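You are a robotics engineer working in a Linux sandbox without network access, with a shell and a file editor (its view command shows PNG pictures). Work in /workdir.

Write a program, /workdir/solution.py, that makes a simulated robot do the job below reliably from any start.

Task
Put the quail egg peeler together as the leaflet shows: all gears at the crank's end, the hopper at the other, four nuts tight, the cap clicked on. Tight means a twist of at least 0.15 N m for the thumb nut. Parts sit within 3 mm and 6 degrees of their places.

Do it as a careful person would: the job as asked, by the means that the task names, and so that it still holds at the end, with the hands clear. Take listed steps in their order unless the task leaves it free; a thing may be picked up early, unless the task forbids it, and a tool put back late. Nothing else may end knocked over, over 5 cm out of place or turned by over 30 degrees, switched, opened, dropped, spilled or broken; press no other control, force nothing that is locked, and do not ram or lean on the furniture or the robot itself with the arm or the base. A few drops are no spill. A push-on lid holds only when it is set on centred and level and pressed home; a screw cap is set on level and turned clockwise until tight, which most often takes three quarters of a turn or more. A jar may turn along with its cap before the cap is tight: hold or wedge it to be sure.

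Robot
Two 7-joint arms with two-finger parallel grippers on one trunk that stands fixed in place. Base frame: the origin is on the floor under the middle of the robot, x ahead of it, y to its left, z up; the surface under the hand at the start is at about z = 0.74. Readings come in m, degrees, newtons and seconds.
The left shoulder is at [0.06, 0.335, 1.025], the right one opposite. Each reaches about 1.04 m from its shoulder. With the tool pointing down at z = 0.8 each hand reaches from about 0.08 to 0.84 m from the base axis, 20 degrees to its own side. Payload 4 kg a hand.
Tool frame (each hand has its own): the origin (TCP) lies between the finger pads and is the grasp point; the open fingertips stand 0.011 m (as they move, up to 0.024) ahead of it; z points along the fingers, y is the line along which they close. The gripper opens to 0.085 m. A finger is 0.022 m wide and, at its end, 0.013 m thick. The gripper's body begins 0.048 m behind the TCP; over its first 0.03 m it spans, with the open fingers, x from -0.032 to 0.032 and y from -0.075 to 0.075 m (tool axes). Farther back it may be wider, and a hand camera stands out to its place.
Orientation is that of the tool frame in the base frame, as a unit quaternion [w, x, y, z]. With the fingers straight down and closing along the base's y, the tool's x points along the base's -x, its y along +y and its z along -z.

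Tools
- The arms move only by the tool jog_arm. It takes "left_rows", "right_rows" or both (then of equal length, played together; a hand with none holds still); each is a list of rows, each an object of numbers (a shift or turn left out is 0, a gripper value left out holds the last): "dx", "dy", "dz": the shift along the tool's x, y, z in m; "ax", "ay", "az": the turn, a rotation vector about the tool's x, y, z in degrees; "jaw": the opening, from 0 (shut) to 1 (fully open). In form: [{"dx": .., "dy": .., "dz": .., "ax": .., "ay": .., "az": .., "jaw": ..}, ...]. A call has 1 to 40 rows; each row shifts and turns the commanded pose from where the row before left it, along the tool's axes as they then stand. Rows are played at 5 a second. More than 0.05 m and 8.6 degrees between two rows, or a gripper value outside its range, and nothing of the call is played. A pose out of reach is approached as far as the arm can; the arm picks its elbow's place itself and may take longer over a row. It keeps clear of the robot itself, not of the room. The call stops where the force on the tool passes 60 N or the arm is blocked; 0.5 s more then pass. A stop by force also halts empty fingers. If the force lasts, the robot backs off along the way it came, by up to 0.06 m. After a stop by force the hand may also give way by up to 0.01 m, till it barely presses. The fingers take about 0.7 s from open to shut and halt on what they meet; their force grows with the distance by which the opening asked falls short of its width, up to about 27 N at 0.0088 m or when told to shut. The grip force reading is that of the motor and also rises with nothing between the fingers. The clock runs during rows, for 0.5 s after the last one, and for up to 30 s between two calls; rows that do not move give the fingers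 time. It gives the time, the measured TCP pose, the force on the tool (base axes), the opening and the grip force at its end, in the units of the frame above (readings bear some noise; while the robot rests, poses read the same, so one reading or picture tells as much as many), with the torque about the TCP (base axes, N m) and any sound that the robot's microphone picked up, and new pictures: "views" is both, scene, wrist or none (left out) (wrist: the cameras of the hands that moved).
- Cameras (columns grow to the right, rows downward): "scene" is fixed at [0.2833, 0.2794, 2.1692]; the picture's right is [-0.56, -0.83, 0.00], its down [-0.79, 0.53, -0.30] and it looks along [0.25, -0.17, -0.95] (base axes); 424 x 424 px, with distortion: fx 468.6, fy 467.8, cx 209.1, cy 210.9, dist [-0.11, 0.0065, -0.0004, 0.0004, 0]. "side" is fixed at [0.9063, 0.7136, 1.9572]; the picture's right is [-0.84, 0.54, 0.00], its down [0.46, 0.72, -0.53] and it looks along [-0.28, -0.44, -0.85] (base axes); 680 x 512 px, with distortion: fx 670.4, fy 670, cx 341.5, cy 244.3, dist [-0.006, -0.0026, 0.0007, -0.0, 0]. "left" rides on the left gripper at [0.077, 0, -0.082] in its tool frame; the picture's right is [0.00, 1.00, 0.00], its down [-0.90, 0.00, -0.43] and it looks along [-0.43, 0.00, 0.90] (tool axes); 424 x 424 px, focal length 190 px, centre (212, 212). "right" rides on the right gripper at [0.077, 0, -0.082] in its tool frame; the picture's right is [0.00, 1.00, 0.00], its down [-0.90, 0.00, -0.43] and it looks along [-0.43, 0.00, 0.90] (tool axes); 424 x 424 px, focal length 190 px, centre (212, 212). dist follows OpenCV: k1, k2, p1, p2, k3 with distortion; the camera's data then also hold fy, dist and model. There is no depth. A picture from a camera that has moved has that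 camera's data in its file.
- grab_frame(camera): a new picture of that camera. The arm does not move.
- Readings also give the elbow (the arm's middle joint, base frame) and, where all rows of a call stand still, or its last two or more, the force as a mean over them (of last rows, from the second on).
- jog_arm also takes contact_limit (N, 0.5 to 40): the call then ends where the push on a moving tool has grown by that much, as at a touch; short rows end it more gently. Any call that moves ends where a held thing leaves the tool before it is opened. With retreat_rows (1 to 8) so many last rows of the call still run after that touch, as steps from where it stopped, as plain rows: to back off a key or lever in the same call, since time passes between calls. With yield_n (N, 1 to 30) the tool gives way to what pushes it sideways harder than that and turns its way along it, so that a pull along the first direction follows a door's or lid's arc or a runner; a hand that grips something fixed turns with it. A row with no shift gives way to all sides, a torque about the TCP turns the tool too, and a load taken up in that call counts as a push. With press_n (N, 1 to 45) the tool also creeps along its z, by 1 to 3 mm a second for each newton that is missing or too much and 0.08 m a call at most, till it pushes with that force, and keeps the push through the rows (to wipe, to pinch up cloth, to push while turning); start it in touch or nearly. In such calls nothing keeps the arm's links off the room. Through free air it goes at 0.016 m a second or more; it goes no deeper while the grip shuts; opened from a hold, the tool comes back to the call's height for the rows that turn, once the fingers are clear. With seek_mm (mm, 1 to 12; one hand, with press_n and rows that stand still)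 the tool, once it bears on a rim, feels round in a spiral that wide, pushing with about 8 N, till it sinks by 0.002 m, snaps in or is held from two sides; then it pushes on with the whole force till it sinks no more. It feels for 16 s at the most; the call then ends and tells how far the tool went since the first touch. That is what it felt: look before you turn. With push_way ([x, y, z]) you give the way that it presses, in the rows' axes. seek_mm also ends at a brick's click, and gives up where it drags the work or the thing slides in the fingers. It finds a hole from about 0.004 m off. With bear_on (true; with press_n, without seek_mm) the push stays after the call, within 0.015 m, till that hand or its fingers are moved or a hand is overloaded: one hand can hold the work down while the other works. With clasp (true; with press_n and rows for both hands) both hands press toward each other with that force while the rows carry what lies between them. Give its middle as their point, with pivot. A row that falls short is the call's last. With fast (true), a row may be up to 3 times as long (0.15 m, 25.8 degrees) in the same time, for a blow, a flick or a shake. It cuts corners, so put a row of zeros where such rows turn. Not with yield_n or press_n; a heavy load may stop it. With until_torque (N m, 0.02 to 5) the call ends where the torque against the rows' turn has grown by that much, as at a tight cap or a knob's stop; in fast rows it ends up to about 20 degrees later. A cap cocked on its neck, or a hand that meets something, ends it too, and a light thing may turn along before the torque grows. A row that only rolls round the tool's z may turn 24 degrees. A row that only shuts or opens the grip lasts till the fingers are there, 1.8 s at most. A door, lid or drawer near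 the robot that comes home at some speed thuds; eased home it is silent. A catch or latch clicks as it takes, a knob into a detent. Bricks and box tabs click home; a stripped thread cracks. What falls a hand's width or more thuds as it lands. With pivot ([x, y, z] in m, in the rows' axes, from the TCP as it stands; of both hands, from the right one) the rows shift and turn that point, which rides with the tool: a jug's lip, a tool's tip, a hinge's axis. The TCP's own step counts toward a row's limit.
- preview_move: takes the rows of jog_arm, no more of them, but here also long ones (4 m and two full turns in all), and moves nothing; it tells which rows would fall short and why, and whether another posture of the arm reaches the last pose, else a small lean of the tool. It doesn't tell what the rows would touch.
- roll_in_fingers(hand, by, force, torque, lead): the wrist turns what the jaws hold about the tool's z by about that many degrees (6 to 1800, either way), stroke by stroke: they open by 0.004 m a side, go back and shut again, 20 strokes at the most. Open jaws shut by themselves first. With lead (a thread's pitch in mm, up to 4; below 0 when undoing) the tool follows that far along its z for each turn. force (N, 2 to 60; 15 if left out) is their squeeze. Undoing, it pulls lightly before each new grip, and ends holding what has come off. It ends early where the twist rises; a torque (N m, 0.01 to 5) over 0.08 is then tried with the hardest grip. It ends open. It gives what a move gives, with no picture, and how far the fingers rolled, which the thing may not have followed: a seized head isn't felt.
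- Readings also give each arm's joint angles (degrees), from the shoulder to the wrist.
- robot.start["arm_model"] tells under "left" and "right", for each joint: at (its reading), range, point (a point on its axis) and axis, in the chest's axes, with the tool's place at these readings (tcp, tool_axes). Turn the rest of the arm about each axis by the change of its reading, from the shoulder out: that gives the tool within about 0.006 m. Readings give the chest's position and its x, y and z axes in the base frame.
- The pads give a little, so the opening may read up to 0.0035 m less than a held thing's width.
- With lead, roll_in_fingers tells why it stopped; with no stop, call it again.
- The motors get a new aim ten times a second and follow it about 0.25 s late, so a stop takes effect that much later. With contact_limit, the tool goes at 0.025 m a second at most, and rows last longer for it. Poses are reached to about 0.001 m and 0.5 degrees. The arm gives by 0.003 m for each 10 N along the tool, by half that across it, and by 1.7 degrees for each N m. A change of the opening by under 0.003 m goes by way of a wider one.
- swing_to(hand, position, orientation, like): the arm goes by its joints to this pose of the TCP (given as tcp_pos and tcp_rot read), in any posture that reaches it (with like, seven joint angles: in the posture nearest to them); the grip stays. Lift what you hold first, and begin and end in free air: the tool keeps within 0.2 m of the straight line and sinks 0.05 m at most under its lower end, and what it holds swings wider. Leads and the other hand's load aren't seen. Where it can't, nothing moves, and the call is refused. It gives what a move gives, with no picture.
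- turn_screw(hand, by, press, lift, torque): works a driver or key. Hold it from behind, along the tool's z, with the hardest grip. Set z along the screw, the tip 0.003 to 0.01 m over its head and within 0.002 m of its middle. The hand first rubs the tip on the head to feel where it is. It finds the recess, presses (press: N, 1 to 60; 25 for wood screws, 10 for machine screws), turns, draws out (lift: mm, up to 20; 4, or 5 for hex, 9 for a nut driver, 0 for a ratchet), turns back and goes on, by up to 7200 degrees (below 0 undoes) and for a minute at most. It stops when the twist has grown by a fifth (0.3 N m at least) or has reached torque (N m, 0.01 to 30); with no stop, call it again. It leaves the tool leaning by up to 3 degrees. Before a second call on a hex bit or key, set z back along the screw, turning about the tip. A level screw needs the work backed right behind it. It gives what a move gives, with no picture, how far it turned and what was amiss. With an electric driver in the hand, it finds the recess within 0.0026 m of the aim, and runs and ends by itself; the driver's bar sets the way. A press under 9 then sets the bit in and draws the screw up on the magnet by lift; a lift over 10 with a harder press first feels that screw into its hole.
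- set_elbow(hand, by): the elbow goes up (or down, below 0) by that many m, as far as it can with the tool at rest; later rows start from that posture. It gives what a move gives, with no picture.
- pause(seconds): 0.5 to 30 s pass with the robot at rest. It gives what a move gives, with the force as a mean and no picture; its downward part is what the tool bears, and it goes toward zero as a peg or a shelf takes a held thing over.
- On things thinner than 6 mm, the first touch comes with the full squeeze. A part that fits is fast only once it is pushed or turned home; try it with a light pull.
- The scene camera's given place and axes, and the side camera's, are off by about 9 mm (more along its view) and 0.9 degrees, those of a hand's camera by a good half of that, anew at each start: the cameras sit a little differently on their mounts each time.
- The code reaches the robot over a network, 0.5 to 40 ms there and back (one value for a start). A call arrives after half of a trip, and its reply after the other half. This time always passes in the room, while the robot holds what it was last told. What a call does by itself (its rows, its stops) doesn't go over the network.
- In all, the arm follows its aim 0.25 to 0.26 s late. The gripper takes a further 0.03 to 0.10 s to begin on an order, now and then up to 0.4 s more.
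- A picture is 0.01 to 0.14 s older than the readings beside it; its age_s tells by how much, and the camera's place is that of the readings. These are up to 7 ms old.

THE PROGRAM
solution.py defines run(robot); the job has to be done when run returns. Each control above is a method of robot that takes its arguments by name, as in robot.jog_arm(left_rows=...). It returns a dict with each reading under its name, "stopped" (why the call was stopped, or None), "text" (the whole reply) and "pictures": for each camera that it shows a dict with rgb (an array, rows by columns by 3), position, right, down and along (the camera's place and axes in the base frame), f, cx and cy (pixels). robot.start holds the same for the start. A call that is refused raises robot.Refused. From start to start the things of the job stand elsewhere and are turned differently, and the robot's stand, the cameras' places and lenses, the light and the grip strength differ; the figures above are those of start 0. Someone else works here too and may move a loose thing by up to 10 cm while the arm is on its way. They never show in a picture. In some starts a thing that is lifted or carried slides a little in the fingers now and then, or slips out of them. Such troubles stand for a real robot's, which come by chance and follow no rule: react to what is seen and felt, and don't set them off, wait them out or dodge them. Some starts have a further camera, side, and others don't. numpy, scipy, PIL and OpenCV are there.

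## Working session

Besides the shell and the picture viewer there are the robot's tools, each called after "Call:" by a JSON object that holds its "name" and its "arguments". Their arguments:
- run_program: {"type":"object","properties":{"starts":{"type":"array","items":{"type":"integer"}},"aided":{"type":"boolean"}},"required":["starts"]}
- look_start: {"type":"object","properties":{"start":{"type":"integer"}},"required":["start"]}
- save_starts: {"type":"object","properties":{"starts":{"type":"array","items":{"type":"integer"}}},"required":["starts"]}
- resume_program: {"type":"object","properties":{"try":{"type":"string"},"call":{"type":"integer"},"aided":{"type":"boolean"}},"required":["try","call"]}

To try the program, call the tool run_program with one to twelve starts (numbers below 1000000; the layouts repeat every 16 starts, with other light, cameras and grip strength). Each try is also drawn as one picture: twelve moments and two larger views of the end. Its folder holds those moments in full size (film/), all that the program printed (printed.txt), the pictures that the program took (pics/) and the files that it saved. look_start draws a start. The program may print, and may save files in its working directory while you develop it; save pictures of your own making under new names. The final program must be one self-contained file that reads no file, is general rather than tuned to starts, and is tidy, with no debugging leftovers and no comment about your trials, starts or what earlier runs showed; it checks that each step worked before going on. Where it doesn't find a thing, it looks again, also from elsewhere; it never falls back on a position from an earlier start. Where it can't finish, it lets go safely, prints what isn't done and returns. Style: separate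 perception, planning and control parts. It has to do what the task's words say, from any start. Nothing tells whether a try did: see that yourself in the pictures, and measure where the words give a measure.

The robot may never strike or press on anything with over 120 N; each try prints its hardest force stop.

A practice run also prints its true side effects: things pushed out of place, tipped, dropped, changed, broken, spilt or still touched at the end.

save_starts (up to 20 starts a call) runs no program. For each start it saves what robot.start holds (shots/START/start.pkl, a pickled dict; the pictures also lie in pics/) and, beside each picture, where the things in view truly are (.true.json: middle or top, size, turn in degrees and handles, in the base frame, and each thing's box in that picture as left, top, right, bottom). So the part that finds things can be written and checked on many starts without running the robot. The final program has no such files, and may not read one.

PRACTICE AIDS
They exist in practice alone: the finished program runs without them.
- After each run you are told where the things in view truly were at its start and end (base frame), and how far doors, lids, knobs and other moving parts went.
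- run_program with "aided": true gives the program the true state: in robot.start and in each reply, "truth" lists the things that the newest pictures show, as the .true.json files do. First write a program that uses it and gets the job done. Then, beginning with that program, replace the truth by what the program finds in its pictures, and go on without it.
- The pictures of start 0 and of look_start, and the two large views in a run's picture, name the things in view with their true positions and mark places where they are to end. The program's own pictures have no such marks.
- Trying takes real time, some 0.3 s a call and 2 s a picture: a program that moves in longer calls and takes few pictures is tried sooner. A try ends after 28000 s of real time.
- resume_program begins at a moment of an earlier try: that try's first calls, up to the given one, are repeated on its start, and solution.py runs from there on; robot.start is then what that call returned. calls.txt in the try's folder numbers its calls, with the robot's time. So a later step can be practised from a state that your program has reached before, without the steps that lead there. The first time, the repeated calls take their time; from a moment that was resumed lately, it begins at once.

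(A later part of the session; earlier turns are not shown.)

View /workdir/v/scenes.png

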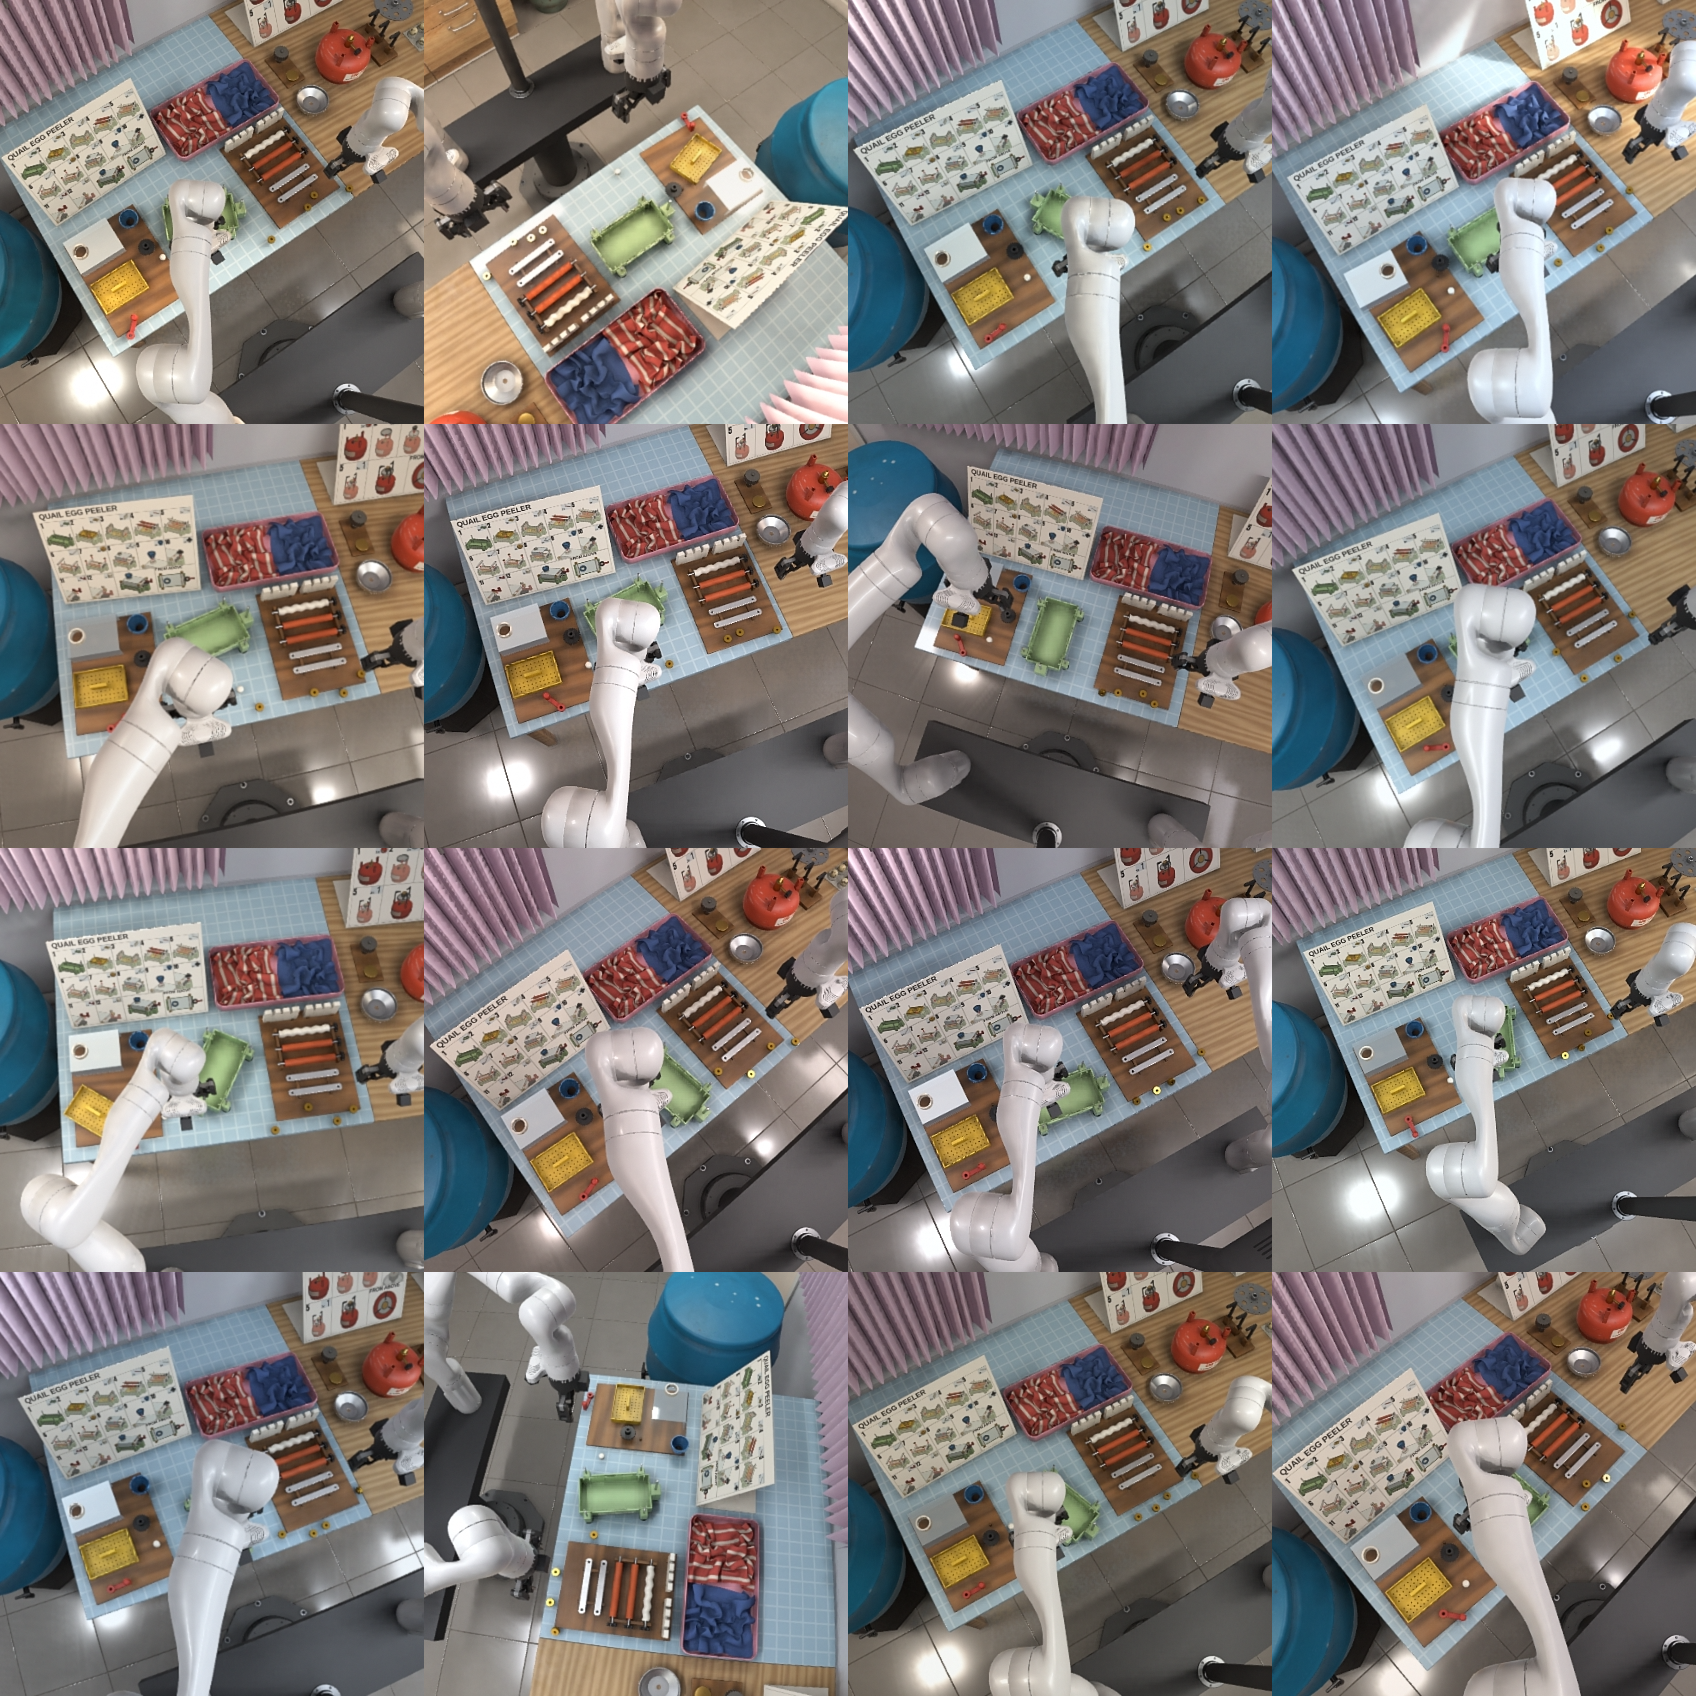

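```bash
cd /workdir; sed -n '120,400p' v/truth.txt | grep -v "clamp\|roller" | cut -c1-130 | awk '{$1=$1};1' | sed 's/\[0.0[0-9]*, 0.0[0-9]*, 0.0[0-9]*\]//; s/\[0.[12][0-9]*, 0.[0-9]*, 0.[01][0-9]*\]//'
```

```text
start 7 ['scene', 'right', 'left', 'side'] [0.5429, 0.0275, 1.0899] [0.4169, -0.3492, 1.0941] [0.0, 0.0001, 1.0248]
bearing plate [0.77, -0.405, 0.781]  -90.0 0 [0.748, 0.814]
bearing plate [0.77, -0.281, 0.781]  -90.0 0 [0.748, 0.814]
crank [0.48, 0.24, 0.767]  65.0 0 [0.748, 0.786]
crown gear [0.596, 0.135, 0.772]  -168.0 0 [0.748, 0.796]
egg hopper [0.73, 0.136, 0.771]  -89.0 0 [0.748, 0.795]
feed worm [0.715, -0.346, 0.766]  -90.0 11 [0.75, 0.781]
peeler hood [0.713, 0.266, 0.782]  -89.0 0 [0.748, 0.816]
peeler housing [0.679, -0.06, 0.806]  -83.0 0 [0.74, 0.872]
shell basket [0.571, 0.264, 0.765]  -89.0 0 [0.748, 0.782]
thumb nut [0.435, -0.362, 0.747]  43.0 0 [0.74, 0.754]
thumb nut [0.437, -0.236, 0.747]  89.0 0 [0.74, 0.754]
thumb nut [0.549, -0.208, 0.749]  109.0 15 [0.738, 0.759]
start 8 ['scene', 'right', 'left', 'side'] [0.4922, 0.2312, 1.0373] [0.4842, -0.2464, 1.0094] [-0.0001, 0.0001, 1.0248]
bearing plate [0.77, -0.205, 0.781]  -90.0 0 [0.748, 0.814]
bearing plate [0.77, -0.081, 0.781]  -90.0 0 [0.748, 0.814]
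crank [0.44, 0.417, 0.759]  -87.0 0 [0.74, 0.778]
crown gear [0.604, 0.329, 0.772]  126.0 0 [0.748, 0.796]
egg hopper [0.74, 0.345, 0.771]  -90.0 0 [0.748, 0.795]
feed worm [0.715, -0.146, 0.766]  -90.0 11 [0.75, 0.781]
peeler hood [0.725, 0.476, 0.782]  -90.0 0 [0.748, 0.816]
peeler housing [0.614, 0.141, 0.806]  148.0 0 [0.74, 0.872]
shell basket [0.552, 0.496, 0.765]  -127.0 0 [0.748, 0.782]
thumb nut [0.434, -0.009, 0.747]  -155.0 0 [0.74, 0.754]
thumb nut [0.435, -0.19, 0.747]  14.0 0 [0.74, 0.754]
thumb nut [0.485, -0.113, 0.755]  -90.0 0 [0.748, 0.762]
start 9 ['scene', 'right', 'left', 'side'] [0.5229, 0.1475, 1.0277] [0.4697, -0.2733, 1.0366] [0.0001, -0.0, 1.0248]
bearing plate [0.72, -0.305, 0.781]  -90.0 0 [0.748, 0.814]
bearing plate [0.72, -0.181, 0.781]  -90.0 0 [0.748, 0.814]
crank [0.438, 0.369, 0.767]  -76.0 0 [0.748, 0.786]
crown gear [0.606, 0.258, 0.772]  145.0 0 [0.748, 0.796]
egg hopper [0.693, 0.243, 0.771]  -94.0 0 [0.748, 0.795]
feed worm [0.665, -0.246, 0.766]  -90.0 11 [0.75, 0.781]
peeler hood [0.687, 0.375, 0.782]  -94.0 0 [0.748, 0.816]
peeler housing [0.51, 0.009, 0.806]  -172.0 0 [0.74, 0.872]
shell basket [0.545, 0.384, 0.765]  -94.0 0 [0.748, 0.782]
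thumb nut [0.399, -0.205, 0.748]  -156.0 14 [0.738, 0.759]
thumb nut [0.422, -0.312, 0.755]  -5.0 0 [0.748, 0.762]
thumb nut [0.466, -0.132, 0.755]  -132.0 0 [0.748, 0.762]
start 10 ['scene', 'right', 'left', 'side'] [0.4408, 0.1314, 1.0524] [0.4955, -0.3844, 1.0339] [-0.0, 0.0, 1.0249]
bearing plate [0.67, -0.305, 0.781]  -90.0 0 [0.748, 0.814]
bearing plate [0.67, -0.181, 0.781]  -90.0 0 [0.748, 0.814]
crank [0.387, 0.378, 0.767]  -90.0 0 [0.748, 0.786]
crown gear [0.504, 0.243, 0.772]  -107.0 0 [0.748, 0.796]
egg hopper [0.64, 0.245, 0.771]  -90.0 0 [0.748, 0.795]
feed worm [0.614, -0.246, 0.766]  -90.0 11 [0.75, 0.781]
peeler hood [0.625, 0.376, 0.782]  -90.0 0 [0.748, 0.816]
peeler housing [0.453, 0.038, 0.806]  -98.0 0 [0.74, 0.872]
shell basket [0.483, 0.376, 0.765]  -90.0 0 [0.748, 0.782]
thumb nut [0.35, -0.211, 0.749]  121.0 14 [0.738, 0.759]
thumb nut [0.351, -0.141, 0.75]  149.0 37 [0.735, 0.765]
thumb nut [0.353, -0.266, 0.751]  29.0 51 [0.734, 0.767]
start 11 ['scene', 'right', 'left', 'side'] [0.489, 0.2378, 1.034] [0.4218, -0.1832, 1.0807] [-0.0, 0.0002, 1.0247]
bearing plate [0.77, -0.205, 0.781]  -90.0 0 [0.748, 0.814]
bearing plate [0.77, -0.081, 0.781]  -90.0 0 [0.748, 0.814]
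crank [0.456, 0.485, 0.767]  -179.0 14 [0.74, 0.794]
crown gear [0.615, 0.33, 0.772]  -162.0 0 [0.748, 0.796]
egg hopper [0.74, 0.345, 0.771]  -90.0 0 [0.748, 0.795]
feed worm [0.715, -0.146, 0.766]  -90.0 11 [0.75, 0.781]
peeler hood [0.725, 0.476, 0.782]  -90.0 0 [0.748, 0.816]
peeler housing [0.587, 0.127, 0.806]  158.0 0 [0.74, 0.872]
shell basket [0.583, 0.476, 0.765]  -90.0 0 [0.748, 0.782]
thumb nut [0.451, -0.129, 0.75]  140.0 43 [0.734, 0.766]
thumb nut [0.451, -0.065, 0.749]  -29.0 15 [0.738, 0.76]
thumb nut [0.485, -0.173, 0.755]  -90.0 0 [0.748, 0.762]
start 12 ['scene', 'right', 'left', 'side'] [0.4424, 0.1251, 1.0939] [0.475, -0.2642, 1.0228] [0.0001, 0.0, 1.0249]
bearing plate [0.722, -0.135, 0.781]  -89.0 0 [0.748, 0.814]
bearing plate [0.725, -0.259, 0.781]  -89.0 0 [0.748, 0.814]
crank [0.431, 0.43, 0.767]  -87.0 0 [0.748, 0.786]
crown gear [0.579, 0.315, 0.772]  105.0 0 [0.748, 0.796]
egg hopper [0.686, 0.285, 0.771]  156.0 0 [0.748, 0.795]
feed worm [0.668, -0.201, 0.766]  -89.0 11 [0.75, 0.781]
peeler hood [0.669, 0.439, 0.782]  -87.0 0 [0.748, 0.816]
peeler housing [0.509, 0.108, 0.806]  -5.0 0 [0.74, 0.872]
shell basket [0.527, 0.432, 0.765]  -87.0 0 [0.748, 0.782]
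thumb nut [0.382, -0.151, 0.747]  -161.0 0 [0.74, 0.754]
thumb nut [0.391, -0.197, 0.747]  87.0 0 [0.74, 0.754]
thumb nut [0.412, -0.062, 0.747]  -1.0 0 [0.74, 0.754]
start 13 ['scene', 'right', 'left', 'side'] [0.5106, 0.1856, 1.0306] [0.4922, -0.2303, 1.0032] [0.0001, 0.0001, 1.0248]
bearing plate [0.82, -0.305, 0.781]  -90.0 0 [0.748, 0.814]
bearing plate [0.82, -0.181, 0.781]  -90.0 0 [0.748, 0.814]
crank [0.489, 0.377, 0.759]  -100.0 0 [0.74, 0.778]
crown gear [0.646, 0.255, 0.772]  -11.0 0 [0.748, 0.796]
egg hopper [0.818, 0.226, 0.771]  -173.0 0 [0.748, 0.795]
feed worm [0.765, -0.246, 0.766]  -90.0 11 [0.75, 0.781]
peeler hood [0.775, 0.376, 0.782]  -90.0 0 [0.748, 0.816]
peeler housing [0.647, 0.041, 0.806]  10.0 0 [0.74, 0.872]
shell basket [0.633, 0.376, 0.765]  -90.0 0 [0.748, 0.782]
thumb nut [0.488, -0.303, 0.747]  14.0 0 [0.74, 0.754]
thumb nut [0.489, -0.215, 0.747]  171.0 0 [0.74, 0.754]
thumb nut [0.584, -0.091, 0.747]  -115.0 0 [0.74, 0.754]
start 14 ['scene', 'right', 'left', 'side'] [0.479, 0.2569, 1.046] [0.4291, -0.1657, 1.0728] [0.0001, -0.0001, 1.0247]
bearing plate [0.779, -0.202, 0.781]  -91.0 0 [0.748, 0.814]
bearing plate [0.781, -0.078, 0.781]  -91.0 0 [0.748, 0.814]
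crank [0.487, 0.478, 0.767]  -90.0 0 [0.748, 0.786]
crown gear [0.598, 0.362, 0.772]  -3.0 0 [0.748, 0.796]
egg hopper [0.74, 0.345, 0.771]  -90.0 0 [0.748, 0.795]
feed worm [0.725, -0.142, 0.766]  -91.0 11 [0.75, 0.781]
peeler hood [0.725, 0.476, 0.782]  -90.0 0 [0.748, 0.816]
peeler housing [0.569, 0.129, 0.806]  -161.0 0 [0.74, 0.872]
shell basket [0.583, 0.476, 0.765]  -90.0 0 [0.748, 0.782]
thumb nut [0.434, -0.126, 0.747]  -74.0 0 [0.74, 0.754]
thumb nut [0.437, -0.062, 0.747]  -7.0 0 [0.74, 0.754]
thumb nut [0.449, -0.179, 0.747]  -85.0 0 [0.74, 0.754]
start 15 ['scene', 'right', 'left', 'side'] [0.5185, 0.1622, 1.0352] [0.5122, -0.3617, 1.0072] [0.0001, 0.0, 1.0247]
bearing plate [0.723, -0.15, 0.781]  -88.0 0 [0.748, 0.814]
bearing plate [0.726, -0.274, 0.781]  -88.0 0 [0.748, 0.814]
crank [0.427, 0.357, 0.767]  -144.0 0 [0.748, 0.786]
crown gear [0.552, 0.253, 0.772]  -26.0 0 [0.748, 0.796]
egg hopper [0.686, 0.239, 0.771]  -93.0 0 [0.748, 0.795]
feed worm [0.669, -0.216, 0.766]  -88.0 11 [0.75, 0.781]
peeler hood [0.678, 0.37, 0.782]  -93.0 0 [0.748, 0.816]
peeler housing [0.579, 0.029, 0.806]  2.0 0 [0.74, 0.872]
shell basket [0.537, 0.378, 0.765]  -93.0 0 [0.748, 0.782]
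thumb nut [0.387, -0.117, 0.747]  -179.0 0 [0.74, 0.754]
thumb nut [0.403, -0.229, 0.748]  146.0 13 [0.738, 0.759]
thumb nut [0.431, -0.169, 0.755]  18.0 0 [0.748, 0.762]
```

```bash
cd /workdir; python3 -c "
import pickle, json, numpy as np
from PIL import Image
d=pickle.load(open('shots/0/start.pkl','rb'))
Image.fromarray(d['pictures']['side']['rgb']).resize((2040,1536),Image.LANCZOS).save('v/a.png')
"
```

```text
(no output)
```

View /workdir/v/a.png

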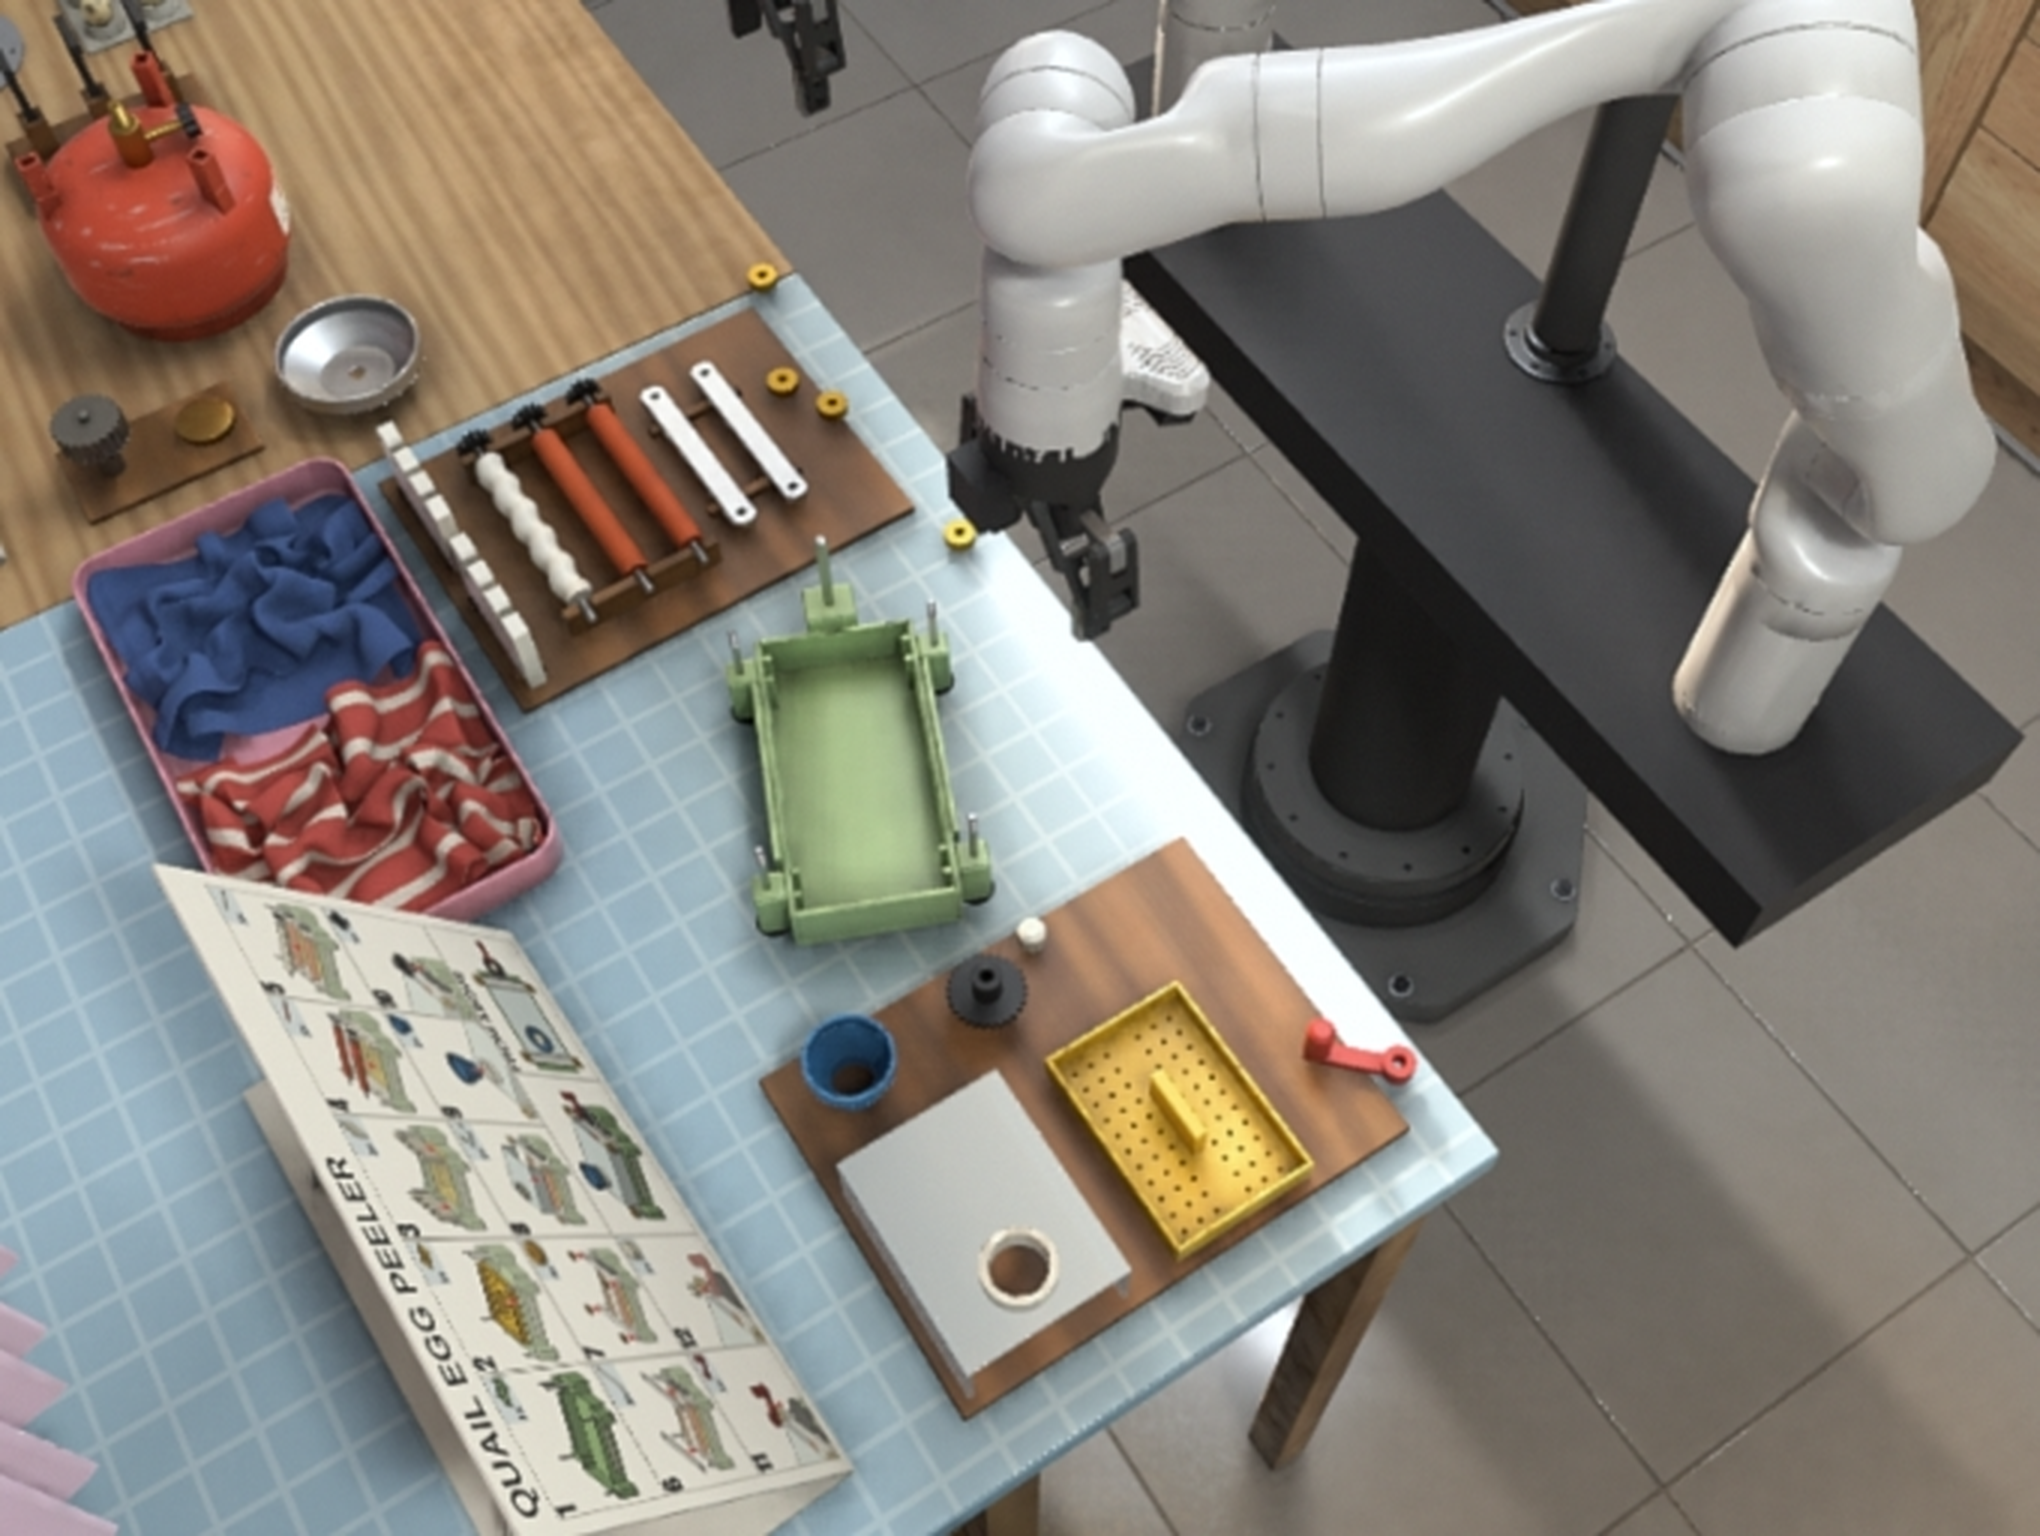

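```bash
mkdir -p /workdir/dev && cd /workdir && cat > dev/base.py <<'EOF'
import math, time, pickle, os
import numpy as np
import cv2
from scipy.spatial.transform import Rotation as Rot

def quat_to_mat(q):
    return Rot.from_quat([q[1], q[2], q[3], q[0]]).as_matrix()
def mat_to_quat(R):
    x, y, z, w = Rot.from_matrix(R).as_quat()
    return [float(w), float(x), float(y), float(z)]
def rz(d): return Rot.from_euler('z', d, degrees=True).as_matrix()
def ry(d): return Rot.from_euler('y', d, degrees=True).as_matrix()
def rx(d): return Rot.from_euler('x', d, degrees=True).as_matrix()
DOWN = np.diag([-1., 1., -1.])
def down(yaw=0.): return rz(yaw) @ DOWN
CAM_P = np.array([0.077, 0, -0.082])
CAM_R = np.array([[0, 1, 0], [-0.9025, 0, -0.4306], [-0.4306, 0, 0.9025]]).T

class Bot:
    def __init__(s, robot):
        s.r = robot; s.last = robot.start; s.n = 0
    def pose(s, h):
        return np.array(s.last[h + '_tcp_pos']), quat_to_mat(s.last[h + '_tcp_rot'])
    def rows(s, p0, R0, p1, R1, step=0.04, astep=8., jaw=None):
        rv = Rot.from_matrix(R0.T @ R1).as_rotvec()
        n = max(1, math.ceil(np.linalg.norm(p1 - p0) / step), math.ceil(np.degrees(np.linalg.norm(rv)) / astep))
        out = []; R = R0
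        for i in range(n):
            d = R.T @ (p1 - p0) / n; a = np.degrees(rv) / n
            row = dict(dx=float(d[0]), dy=float(d[1]), dz=float(d[2]), ax=float(a[0]), ay=float(a[1]), az=float(a[2]))
            if jaw is not None: row['jaw'] = float(jaw)
            out.append(row); R = R @ Rot.from_rotvec(rv / n).as_matrix()
        return out
    def jog(s, h, rows, **kw):
        for i in range(0, len(rows), 40):
            s.last = s.r.jog_arm(**{h + '_rows': rows[i:i + 40]}, **kw)
            if s.last['stopped']: print('stopped', s.last['stopped']); break
        return s.last
    def move(s, h, p, R=None, step=0.04, astep=8., jaw=None, **kw):
        p0, R0 = s.pose(h)
        if R is None: R = R0
        return s.jog(h, s.rows(p0, R0, np.array(p, float), R, step, astep, jaw), **kw)
    def err(s, h, p, R):
        p0, R0 = s.pose(h)
        return np.round((p0 - p) * 1000, 2), np.round(np.degrees(Rot.from_matrix(R0 @ R.T).as_rotvec()), 2)
    def snap(s, cam, name):
        r = s.r.grab_frame(camera=cam)
        pic = dict(r['pictures'][cam]); pic['reply'] = {k: v for k, v in r.items() if k not in ('pictures',)}
        pickle.dump(pic, open(name + '.pkl', 'wb'))
        return pic
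    def cam_to(s, h, c, R, **kw):
        return s.move(h, np.array(c) - R @ CAM_P, R, **kw)
EOF
python3 - <<'EOF'
import pickle,numpy as np,cv2
d=pickle.load(open('/workdir/shots/0/start.pkl','rb'))
def ray(p,uv):
    K=np.array([[p['f'],0,p['cx']],[0,p.get('fy',p['f']),p['cy']],[0,0,1]])
    x=cv2.undistortPoints(np.array([[uv]],float),K,p.get('dist',np.zeros(5)))[0,0]
    return p['position'],x[0]*p['right']+x[1]*p['down']+p['along']
def hit(p,uv,z):
    o,r=ray(p,uv);return o+r*(z-o[2])/r[2]
s=d['pictures']['side'];c=d['pictures']['scene']
print(hit(s,(515/3,930/3),.74),hit(s,(850/3,1472/3),.74))
o,r=ray(s,(155/3,865/3));o2,r2=ray(c,(131,78))
t=np.linalg.lstsq(np.c_[r,-r2],o2-o,rcond=None)[0];print(o+t[0]*r,o2+t[1]*r2)
print(hit(s,(762/3,275/3),.752),hit(s,(1032/3,935/3),.76))
EOF
```

```text
[0.87383823 0.02536761 0.74      ] [0.85787894 0.44889421 0.74      ]
[1.02520326 0.0486018  1.02244926] [1.03448055 0.03872065 1.03065899]
[ 0.4499461  -0.40533429  0.752     ] [0.58833462 0.22300878 0.76      ]
```

Call:
{"name": "look_start", "arguments": {"start": 13}}

```text
time_s: 0.0
left_tcp_pos: [0.5106, 0.1856, 1.0306]
left_tcp_rot: [0.0, -0.001, 1.0, 0.0]
left_ft_force: [-0.1, -0.4, 0.6]
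left_wrist_torque: [0.01, 0.02, 0.0]
left_width: 0.0852
left_grip_force: 0.1
left_joint angles: [-5.8, 28.1, -38.2, 78.6, 17.3, 79.1, 147.6]
left_elbow: [0.2516, 0.3561, 1.3971]
right_tcp_pos: [0.4922, -0.2303, 1.0032]
right_tcp_rot: [0.001, 0.0, 1.0, 0.0]
right_ft_force: [0.9, -0.6, 0.4]
right_wrist_torque: [0.01, 0.03, -0.02]
right_width: 0.0854
right_grip_force: 0.0
right_joint angles: [-24.6, 32.7, -61.2, 87.9, 29.2, 76.7, 140.4]
right_elbow: [0.2585, -0.4348, 1.384]
chest position: [0.0001, 0.0001, 1.0248]
chest axes: [[1.0, 0.0004, 0.0], [-0.0004, 1.0, 0.0], [0.0, 0.0, 1.0]]
pictures: runs/002_start13/pics/000_scene.png, runs/002_start13/pics/000_right.png, runs/002_start13/pics/000_left.png, runs/002_start13/pics/000_side.png
```

```bash
cd /workdir && cat > dev/e1.py <<'EOF'
def run(robot):
    print(os.getcwd(), os.listdir('.'), [a for a in dir(robot) if not a.startswith('_')])
    try: print(os.listdir('/workdir'))
    except Exception as e: print(e)
    b = Bot(robot)
    R = ry(-35) @ down(0)
    n = np.array([-0.87, 0, 0.49]); up = np.array([0.49, 0, 0.87])
    k = 0
    for v in (0.26, 0.17, 0.10):
        ys = (0.09, 0.17, 0.25, 0.33, 0.40)
        for y in (ys if k % 2 == 0 else ys[::-1]):
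            c = np.array([0.868, y, 0.74]) + up * v + n * 0.16
            t = time.time()
            b.cam_to('left', c, R)
            print(v, y, b.err('left', c - R @ CAM_P, R), b.last['time_s'], time.time() - t)
            b.snap('left', f'leaf_{int(v*100)}_{int(y*100)}')
        k += 1
    print(b.last['text'])
    print(b.last.keys())
EOF
cat dev/base.py dev/e1.py > solution.py
```

```text
(no output)
```

Call:
{"name": "run_program", "arguments": {"starts": [0], "aided": true}}

```text
start 0: the program ran to its end; ended at 25 s after 30 calls; force stops 0; side effects: none; picture: runs/003_start0/film.png
truly, at the start (base frame, m): peeler housing middle [0.623, 0.045, 0.806], turned -112.0 degrees; shell basket middle [0.583, 0.376, 0.765], turned -90.0 degrees; bearing plate middle [0.778, -0.189, 0.781], turned -89.0 degrees; clamp bar middle [0.542, -0.256, 0.76], turned -89.0 degrees; bearing plate middle [0.781, -0.313, 0.781], turned -89.0 degrees; clamp bar middle [0.586, -0.255, 0.76], turned -89.0 degrees; rubber roller middle [0.632, -0.257, 0.766], turned -89.0 degrees; rubber roller middle [0.678, -0.256, 0.766], turned -89.0 degrees; feed worm middle [0.724, -0.255, 0.766], turned -89.0 degrees; peeler hood middle [0.725, 0.376, 0.782], turned -90.0 degrees; egg hopper middle [0.74, 0.245, 0.771], turned -90.0 degrees; crown gear middle [0.64, 0.245, 0.772], turned -90.0 degrees; crank middle [0.462, 0.405, 0.767], turned -45.0 degrees; thumb nut middle [0.454, -0.09, 0.747], turned 12.0 degrees; thumb nut middle [0.474, -0.246, 0.755], turned -160.0 degrees; thumb nut middle [0.495, -0.287, 0.755], turned -89.0 degrees
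truly, at the end (base frame, m): peeler housing middle [0.623, 0.045, 0.806], turned -112.0 degrees; shell basket middle [0.583, 0.376, 0.765], turned -90.0 degrees; bearing plate middle [0.778, -0.189, 0.781], turned -89.0 degrees; clamp bar middle [0.542, -0.256, 0.76], turned -89.0 degrees; bearing plate middle [0.781, -0.313, 0.781], turned -89.0 degrees; clamp bar middle [0.586, -0.255, 0.76], turned -89.0 degrees; rubber roller middle [0.632, -0.257, 0.766], turned -89.0 degrees; rubber roller middle [0.678, -0.256, 0.766], turned -89.0 degrees; feed worm middle [0.724, -0.255, 0.766], turned -89.0 degrees; peeler hood middle [0.725, 0.376, 0.782], turned -90.0 degrees; egg hopper middle [0.74, 0.245, 0.771], turned -90.0 degrees; crown gear middle [0.64, 0.245, 0.772], turned -90.0 degrees; crank middle [0.462, 0.405, 0.767], turned -45.0 degrees; thumb nut middle [0.454, -0.09, 0.747], turned 12.0 degrees; thumb nut middle [0.474, -0.246, 0.755], turned -160.0 degrees; thumb nut middle [0.495, -0.287, 0.755], turned -89.0 degrees
.5 ,   -2.09]), array([-0.11,  9.46, -0.03])) 3.8 1.4337916374206543
0.26 0.25 (array([-105.11, -113.2 ,   -3.29]), array([0.  , 7.23, 0.  ])) 5.4 2.086956262588501
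0.26 0.33 (array([ -77.21, -139.1 ,   -2.09]), array([-0.29,  4.84, -0.21])) 6.9 1.3866198062896729
0.26 0.4 (array([ -57.31, -150.9 ,   -3.29]), array([-0.18,  2.95, -0.18])) 9.3 1.9880955219268799
0.17 0.4 (array([-0.01, -0.7 , -0.39]), array([-0.18, -0.02,  0.18])) 11.8 1.5843241214752197
0.17 0.33 (array([-1.01,  2.  , -0.09]), array([0.44, 0.09, 0.14])) 12.7 0.9302997589111328
0.17 0.25 (array([ 0.69, -0.1 ,  2.01]), array([-0.18, -0.28, -0.18])) 14.6 1.2919533252716064
0.17 0.17 (array([-1.11, -0.2 , -0.19]), array([ 0.03,  0.09, -0.11])) 15.7 0.8553788661956787
0.17 0.09 (array([-1.61, 26.7 , -0.19]), array([-0.11, -0.17, -0.03])) 17.8 2.1949315071105957
0.1 0.09 (array([0.99, 1.2 , 1.11]), array([-0.14, -0.53,  0.07])) 19.1 0.9708037376403809
0.1 0.17 (array([-0.71, -2.2 , -2.89]), array([-0.03,  0.45,  0.11])) 20.8 1.6955657005310059
0.1 0.25 (array([0.69, 0.5 , 0.41]), array([-0.04,  0.09, -0.25])) 22.7 1.253434419631958
0.1 0.33 (array([-1.51,  1.1 , -0.69]), array([ 0.14, -0.02, -0.07])) 23.7 0.9893860816955566
0.1 0.4 (array([ 0.39, -0.4 , -0.29]), array([ 0.14, -0.02, -0.07])) 24.8 0.8872411251068115
time_s: 24.8
left_tcp_pos: [0.8883, 0.3996, 0.8821]
left_tcp_rot: [0.301, 0.001, 0.954, 0.001]
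left_ft_force: [-0.4, 0.3, -0.2]
left_wrist_torque: [-0.03, 0.01, 0.0]
left_width: 0.0852
left_grip_force: 0.1
left_joint angles: [-17.6, 62.6, -32.9, 50.4, 37.9, 39.2, 167.3]
left_elbow: [0.4101, 0.4505, 1.2218]
right_tcp_pos: [0.4695, -0.2735, 1.07]
right_tcp_rot: [0.001, 0.0, 1.0, 0.0]
right_ft_force: [0.1, 0.2, 0.6]
right_wrist_torque: [0.03, 0.0, 0.01]
right_width: 0.0852
right_grip_force: 0.1
right_joint angles: [-38.0, 32.5, -78.1, 84.0, 31.8, 88.7, 141.4]
right_elbow: [0.2273, -0.4762, 1.3825]
left joints allow a turn about the tool's z of: [10.0, -360.0]
chest position: [-0.0, 0.0002, 1.0247]
chest axes: [[1.0, 0.0001, 0.0], [-0.0001, 1.0, 0.0], [0.0, 0.0, 1.0]]
dict_keys(['stopped', 'text', 'time_s', 'left_tcp_pos', 'left_tcp_rot', 'left_ft_force', 'left_wrist_torque', 'left_width', 'left_grip_force', 'left_joint angles', 'left_elbow', 'right_tcp_pos', 'right_tcp_rot', 'right_ft_force', 'right_wrist_torque', 'right_width', 'right_grip_force', 'right_joint angles', 'right_elbow', "left joints allow a turn about the tool's z of", 'chest position', 'chest axes', 'truth', 'pictures'])
```

```bash
cd /workdir; ls runs/003_start0 runs/003_start0/*/ | head -80; head -c 1500 runs/003_start0/printed.txt; cat runs/003_start0/calls.txt | head -20
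```

```text
runs/003_start0:
calls.txt
film
film.png
leaf_10_17.pkl
leaf_10_25.pkl
leaf_10_33.pkl
leaf_10_40.pkl
leaf_10_9.pkl
leaf_17_17.pkl
leaf_17_25.pkl
leaf_17_33.pkl
leaf_17_40.pkl
leaf_17_9.pkl
leaf_26_17.pkl
leaf_26_25.pkl
leaf_26_33.pkl
leaf_26_40.pkl
leaf_26_9.pkl
pics
printed.txt
solution.py

runs/003_start0/film/:
00_0s.png
01_0s.png
02_5s.png
03_5s.png
04_12s.png
05_12s.png
06_18s.png
07_18s.png
08_24s.png
09_24s.png
10_25s.png
11_25s.png

runs/003_start0/pics/:
000_left.json
000_left.png
000_right.json
000_right.png
000_scene.json
000_scene.png
000_side.json
000_side.png
002_left.json
002_left.png
004_left.json
004_left.png
007_left.json
007_left.png
009_left.json
009_left.png
011_left.json
011_left.png
014_left.json
014_left.png
016_left.json
016_left.png
018_left.json
018_left.png
020_left.json
020_left.png
023_left.json
023_left.png
025_left.json
025_left.png
027_left.json
027_left.png
029_left.json
029_left.png
032_left.json
032_left.png
034_left.json
034_left.png
/workdir/runs/003_start0 ['.link', 'solution.py', 'printed.txt', 'pics'] ['Refused', 'start']
['shots', 'solution.py', 'dev', 'v', 'pics', 'start0', 'runs']
0.26 0.09 (array([-135.61,   12.7 ,   -2.39]), array([ 0.03, 10.51, -0.11])) 2.8 2.407040596008301
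0.26 0.17 (array([-128.01,  -61.5 ,   -2.09]), array([-0.11,  9.46, -0.03])) 3.8 1.4337916374206543
0.26 0.25 (array([-105.11, -113.2 ,   -3.29]), array([0.  , 7.23, 0.  ])) 5.4 2.086956262588501
0.26 0.33 (array([ -77.21, -139.1 ,   -2.09]), array([-0.29,  4.84, -0.21])) 6.9 1.3866198062896729
0.26 0.4 (array([ -57.31, -150.9 ,   -3.29]), array([-0.18,  2.95, -0.18])) 9.3 1.9880955219268799
0.17 0.4 (array([-0.01, -0.7 , -0.39]), array([-0.18, -0.02,  0.18])) 11.8 1.5843241214752197
0.17 0.33 (array([-1.01,  2.  , -0.09]), array([0.44, 0.09, 0.14])) 12.7 0.9302997589111328
0.17 0.25 (array([ 0.69, -0.1 ,  2.01]), array([-0.18, -0.28, -0.18])) 14.6 1.2919533252716064
0.17 0.17 (array([-1.11, -0.2 , -0.19]), array([ 0.03,  0.09, -0.11])) 15.7 0.8553788661956787
0.17 0.09 (array([-1.61, 26.7 , -0.19]), array([-0.11, -0.17, -0.03])) 17.8 2.1949315071105957
0.1 0.09 (array([0.99, 1.2 , 1.11]), array([-0.14, -0.53,  0.07])) 19.1 0.9708037376403809
0.1 0.17 (array([-0.71, -2.2 , -2.89]), array([-0.03,  0.45,  0.11])) 20.8 1.6955657005310059
0.1 0.25 (array([0.69, 0.5 , 0.41]), array([-0.04,  0.09, -0.25])) 22.7 1.253434419631958
0.1 0.33 (array([-1.51,  1.1 , -0.69]), array([ 0.14, -0.02, -0.07])) 23.7 0.9893860816955566
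0.1 0.4 (1 2.8 s jog_arm
2 2.8 s grab_frame
3 3.8 s jog_arm
4 3.8 s grab_frame
5 5.4 s jog_arm
6 5.4 s grab_frame
7 6.9 s jog_arm
8 6.9 s grab_frame
9 9.3 s jog_arm
10 9.3 s grab_frame
11 11.8 s jog_arm
12 11.8 s grab_frame
13 12.7 s jog_arm
14 12.7 s grab_frame
15 14.6 s jog_arm
16 14.6 s grab_frame
17 15.7 s jog_arm
18 15.7 s grab_frame
19 17.8 s jog_arm
20 17.8 s grab_frame
```

View /workdir/runs/003_start0/film.png

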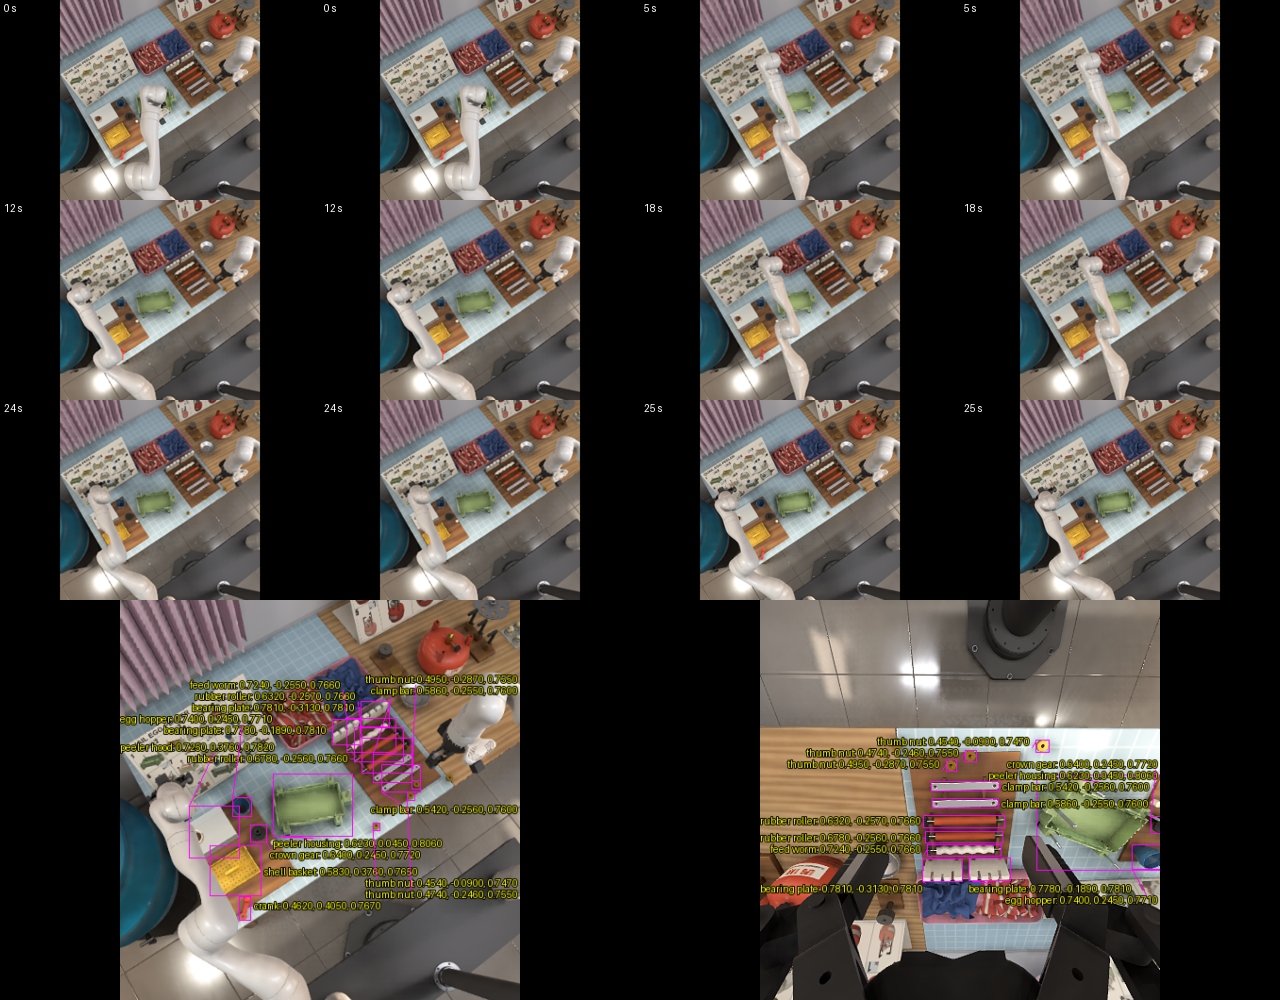

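```bash
cd /workdir; cat > dev/mont.py <<'EOF'
import sys,pickle,numpy as np,cv2,os
from PIL import Image, ImageDraw
def load(f):
    if f.endswith('.pkl'): return pickle.load(open(f,'rb'))['rgb']
    return np.array(Image.open(f).convert('RGB'))
def mont(files,out,cols=2,scale=2,rot=True,crop=None):
    ims=[]
    for f in files:
        a=load(f)
        if crop: a=a[crop[1]:crop[3],crop[0]:crop[2]]
        if rot: a=a[::-1,::-1]
        im=Image.fromarray(np.ascontiguousarray(a)); im=im.resize((int(im.width*scale),int(im.height*scale)),Image.LANCZOS)
        ImageDraw.Draw(im).text((3,3),os.path.basename(f),fill=(255,255,0))
        ims.append(im)
    w=max(i.width for i in ims);h=max(i.height for i in ims)
    W=Image.new('RGB',(w*cols,h*((len(ims)+cols-1)//cols)))
    for i,m in enumerate(ims): W.paste(m,(w*(i%cols),h*(i//cols)))
    W.save(out)
if __name__=='__main__':
    import argparse
    p=argparse.ArgumentParser();p.add_argument('files',nargs='+');p.add_argument('-o',default='/workdir/v/a.png');p.add_argument('-c',type=int,default=2);p.add_argument('-s',type=float,default=2);p.add_argument('-r',action='store_true');p.add_argument('--crop',type=int,nargs=4)
    a=p.parse_args();mont(a.files,a.o,a.c,a.s,a.r,a.crop)
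EOF
cd runs/003_start0; python3 ../../dev/mont.py leaf_17_33.pkl leaf_17_17.pkl leaf_10_33.pkl leaf_10_17.pkl -r -s 2.3
```

```text
(no output)
```

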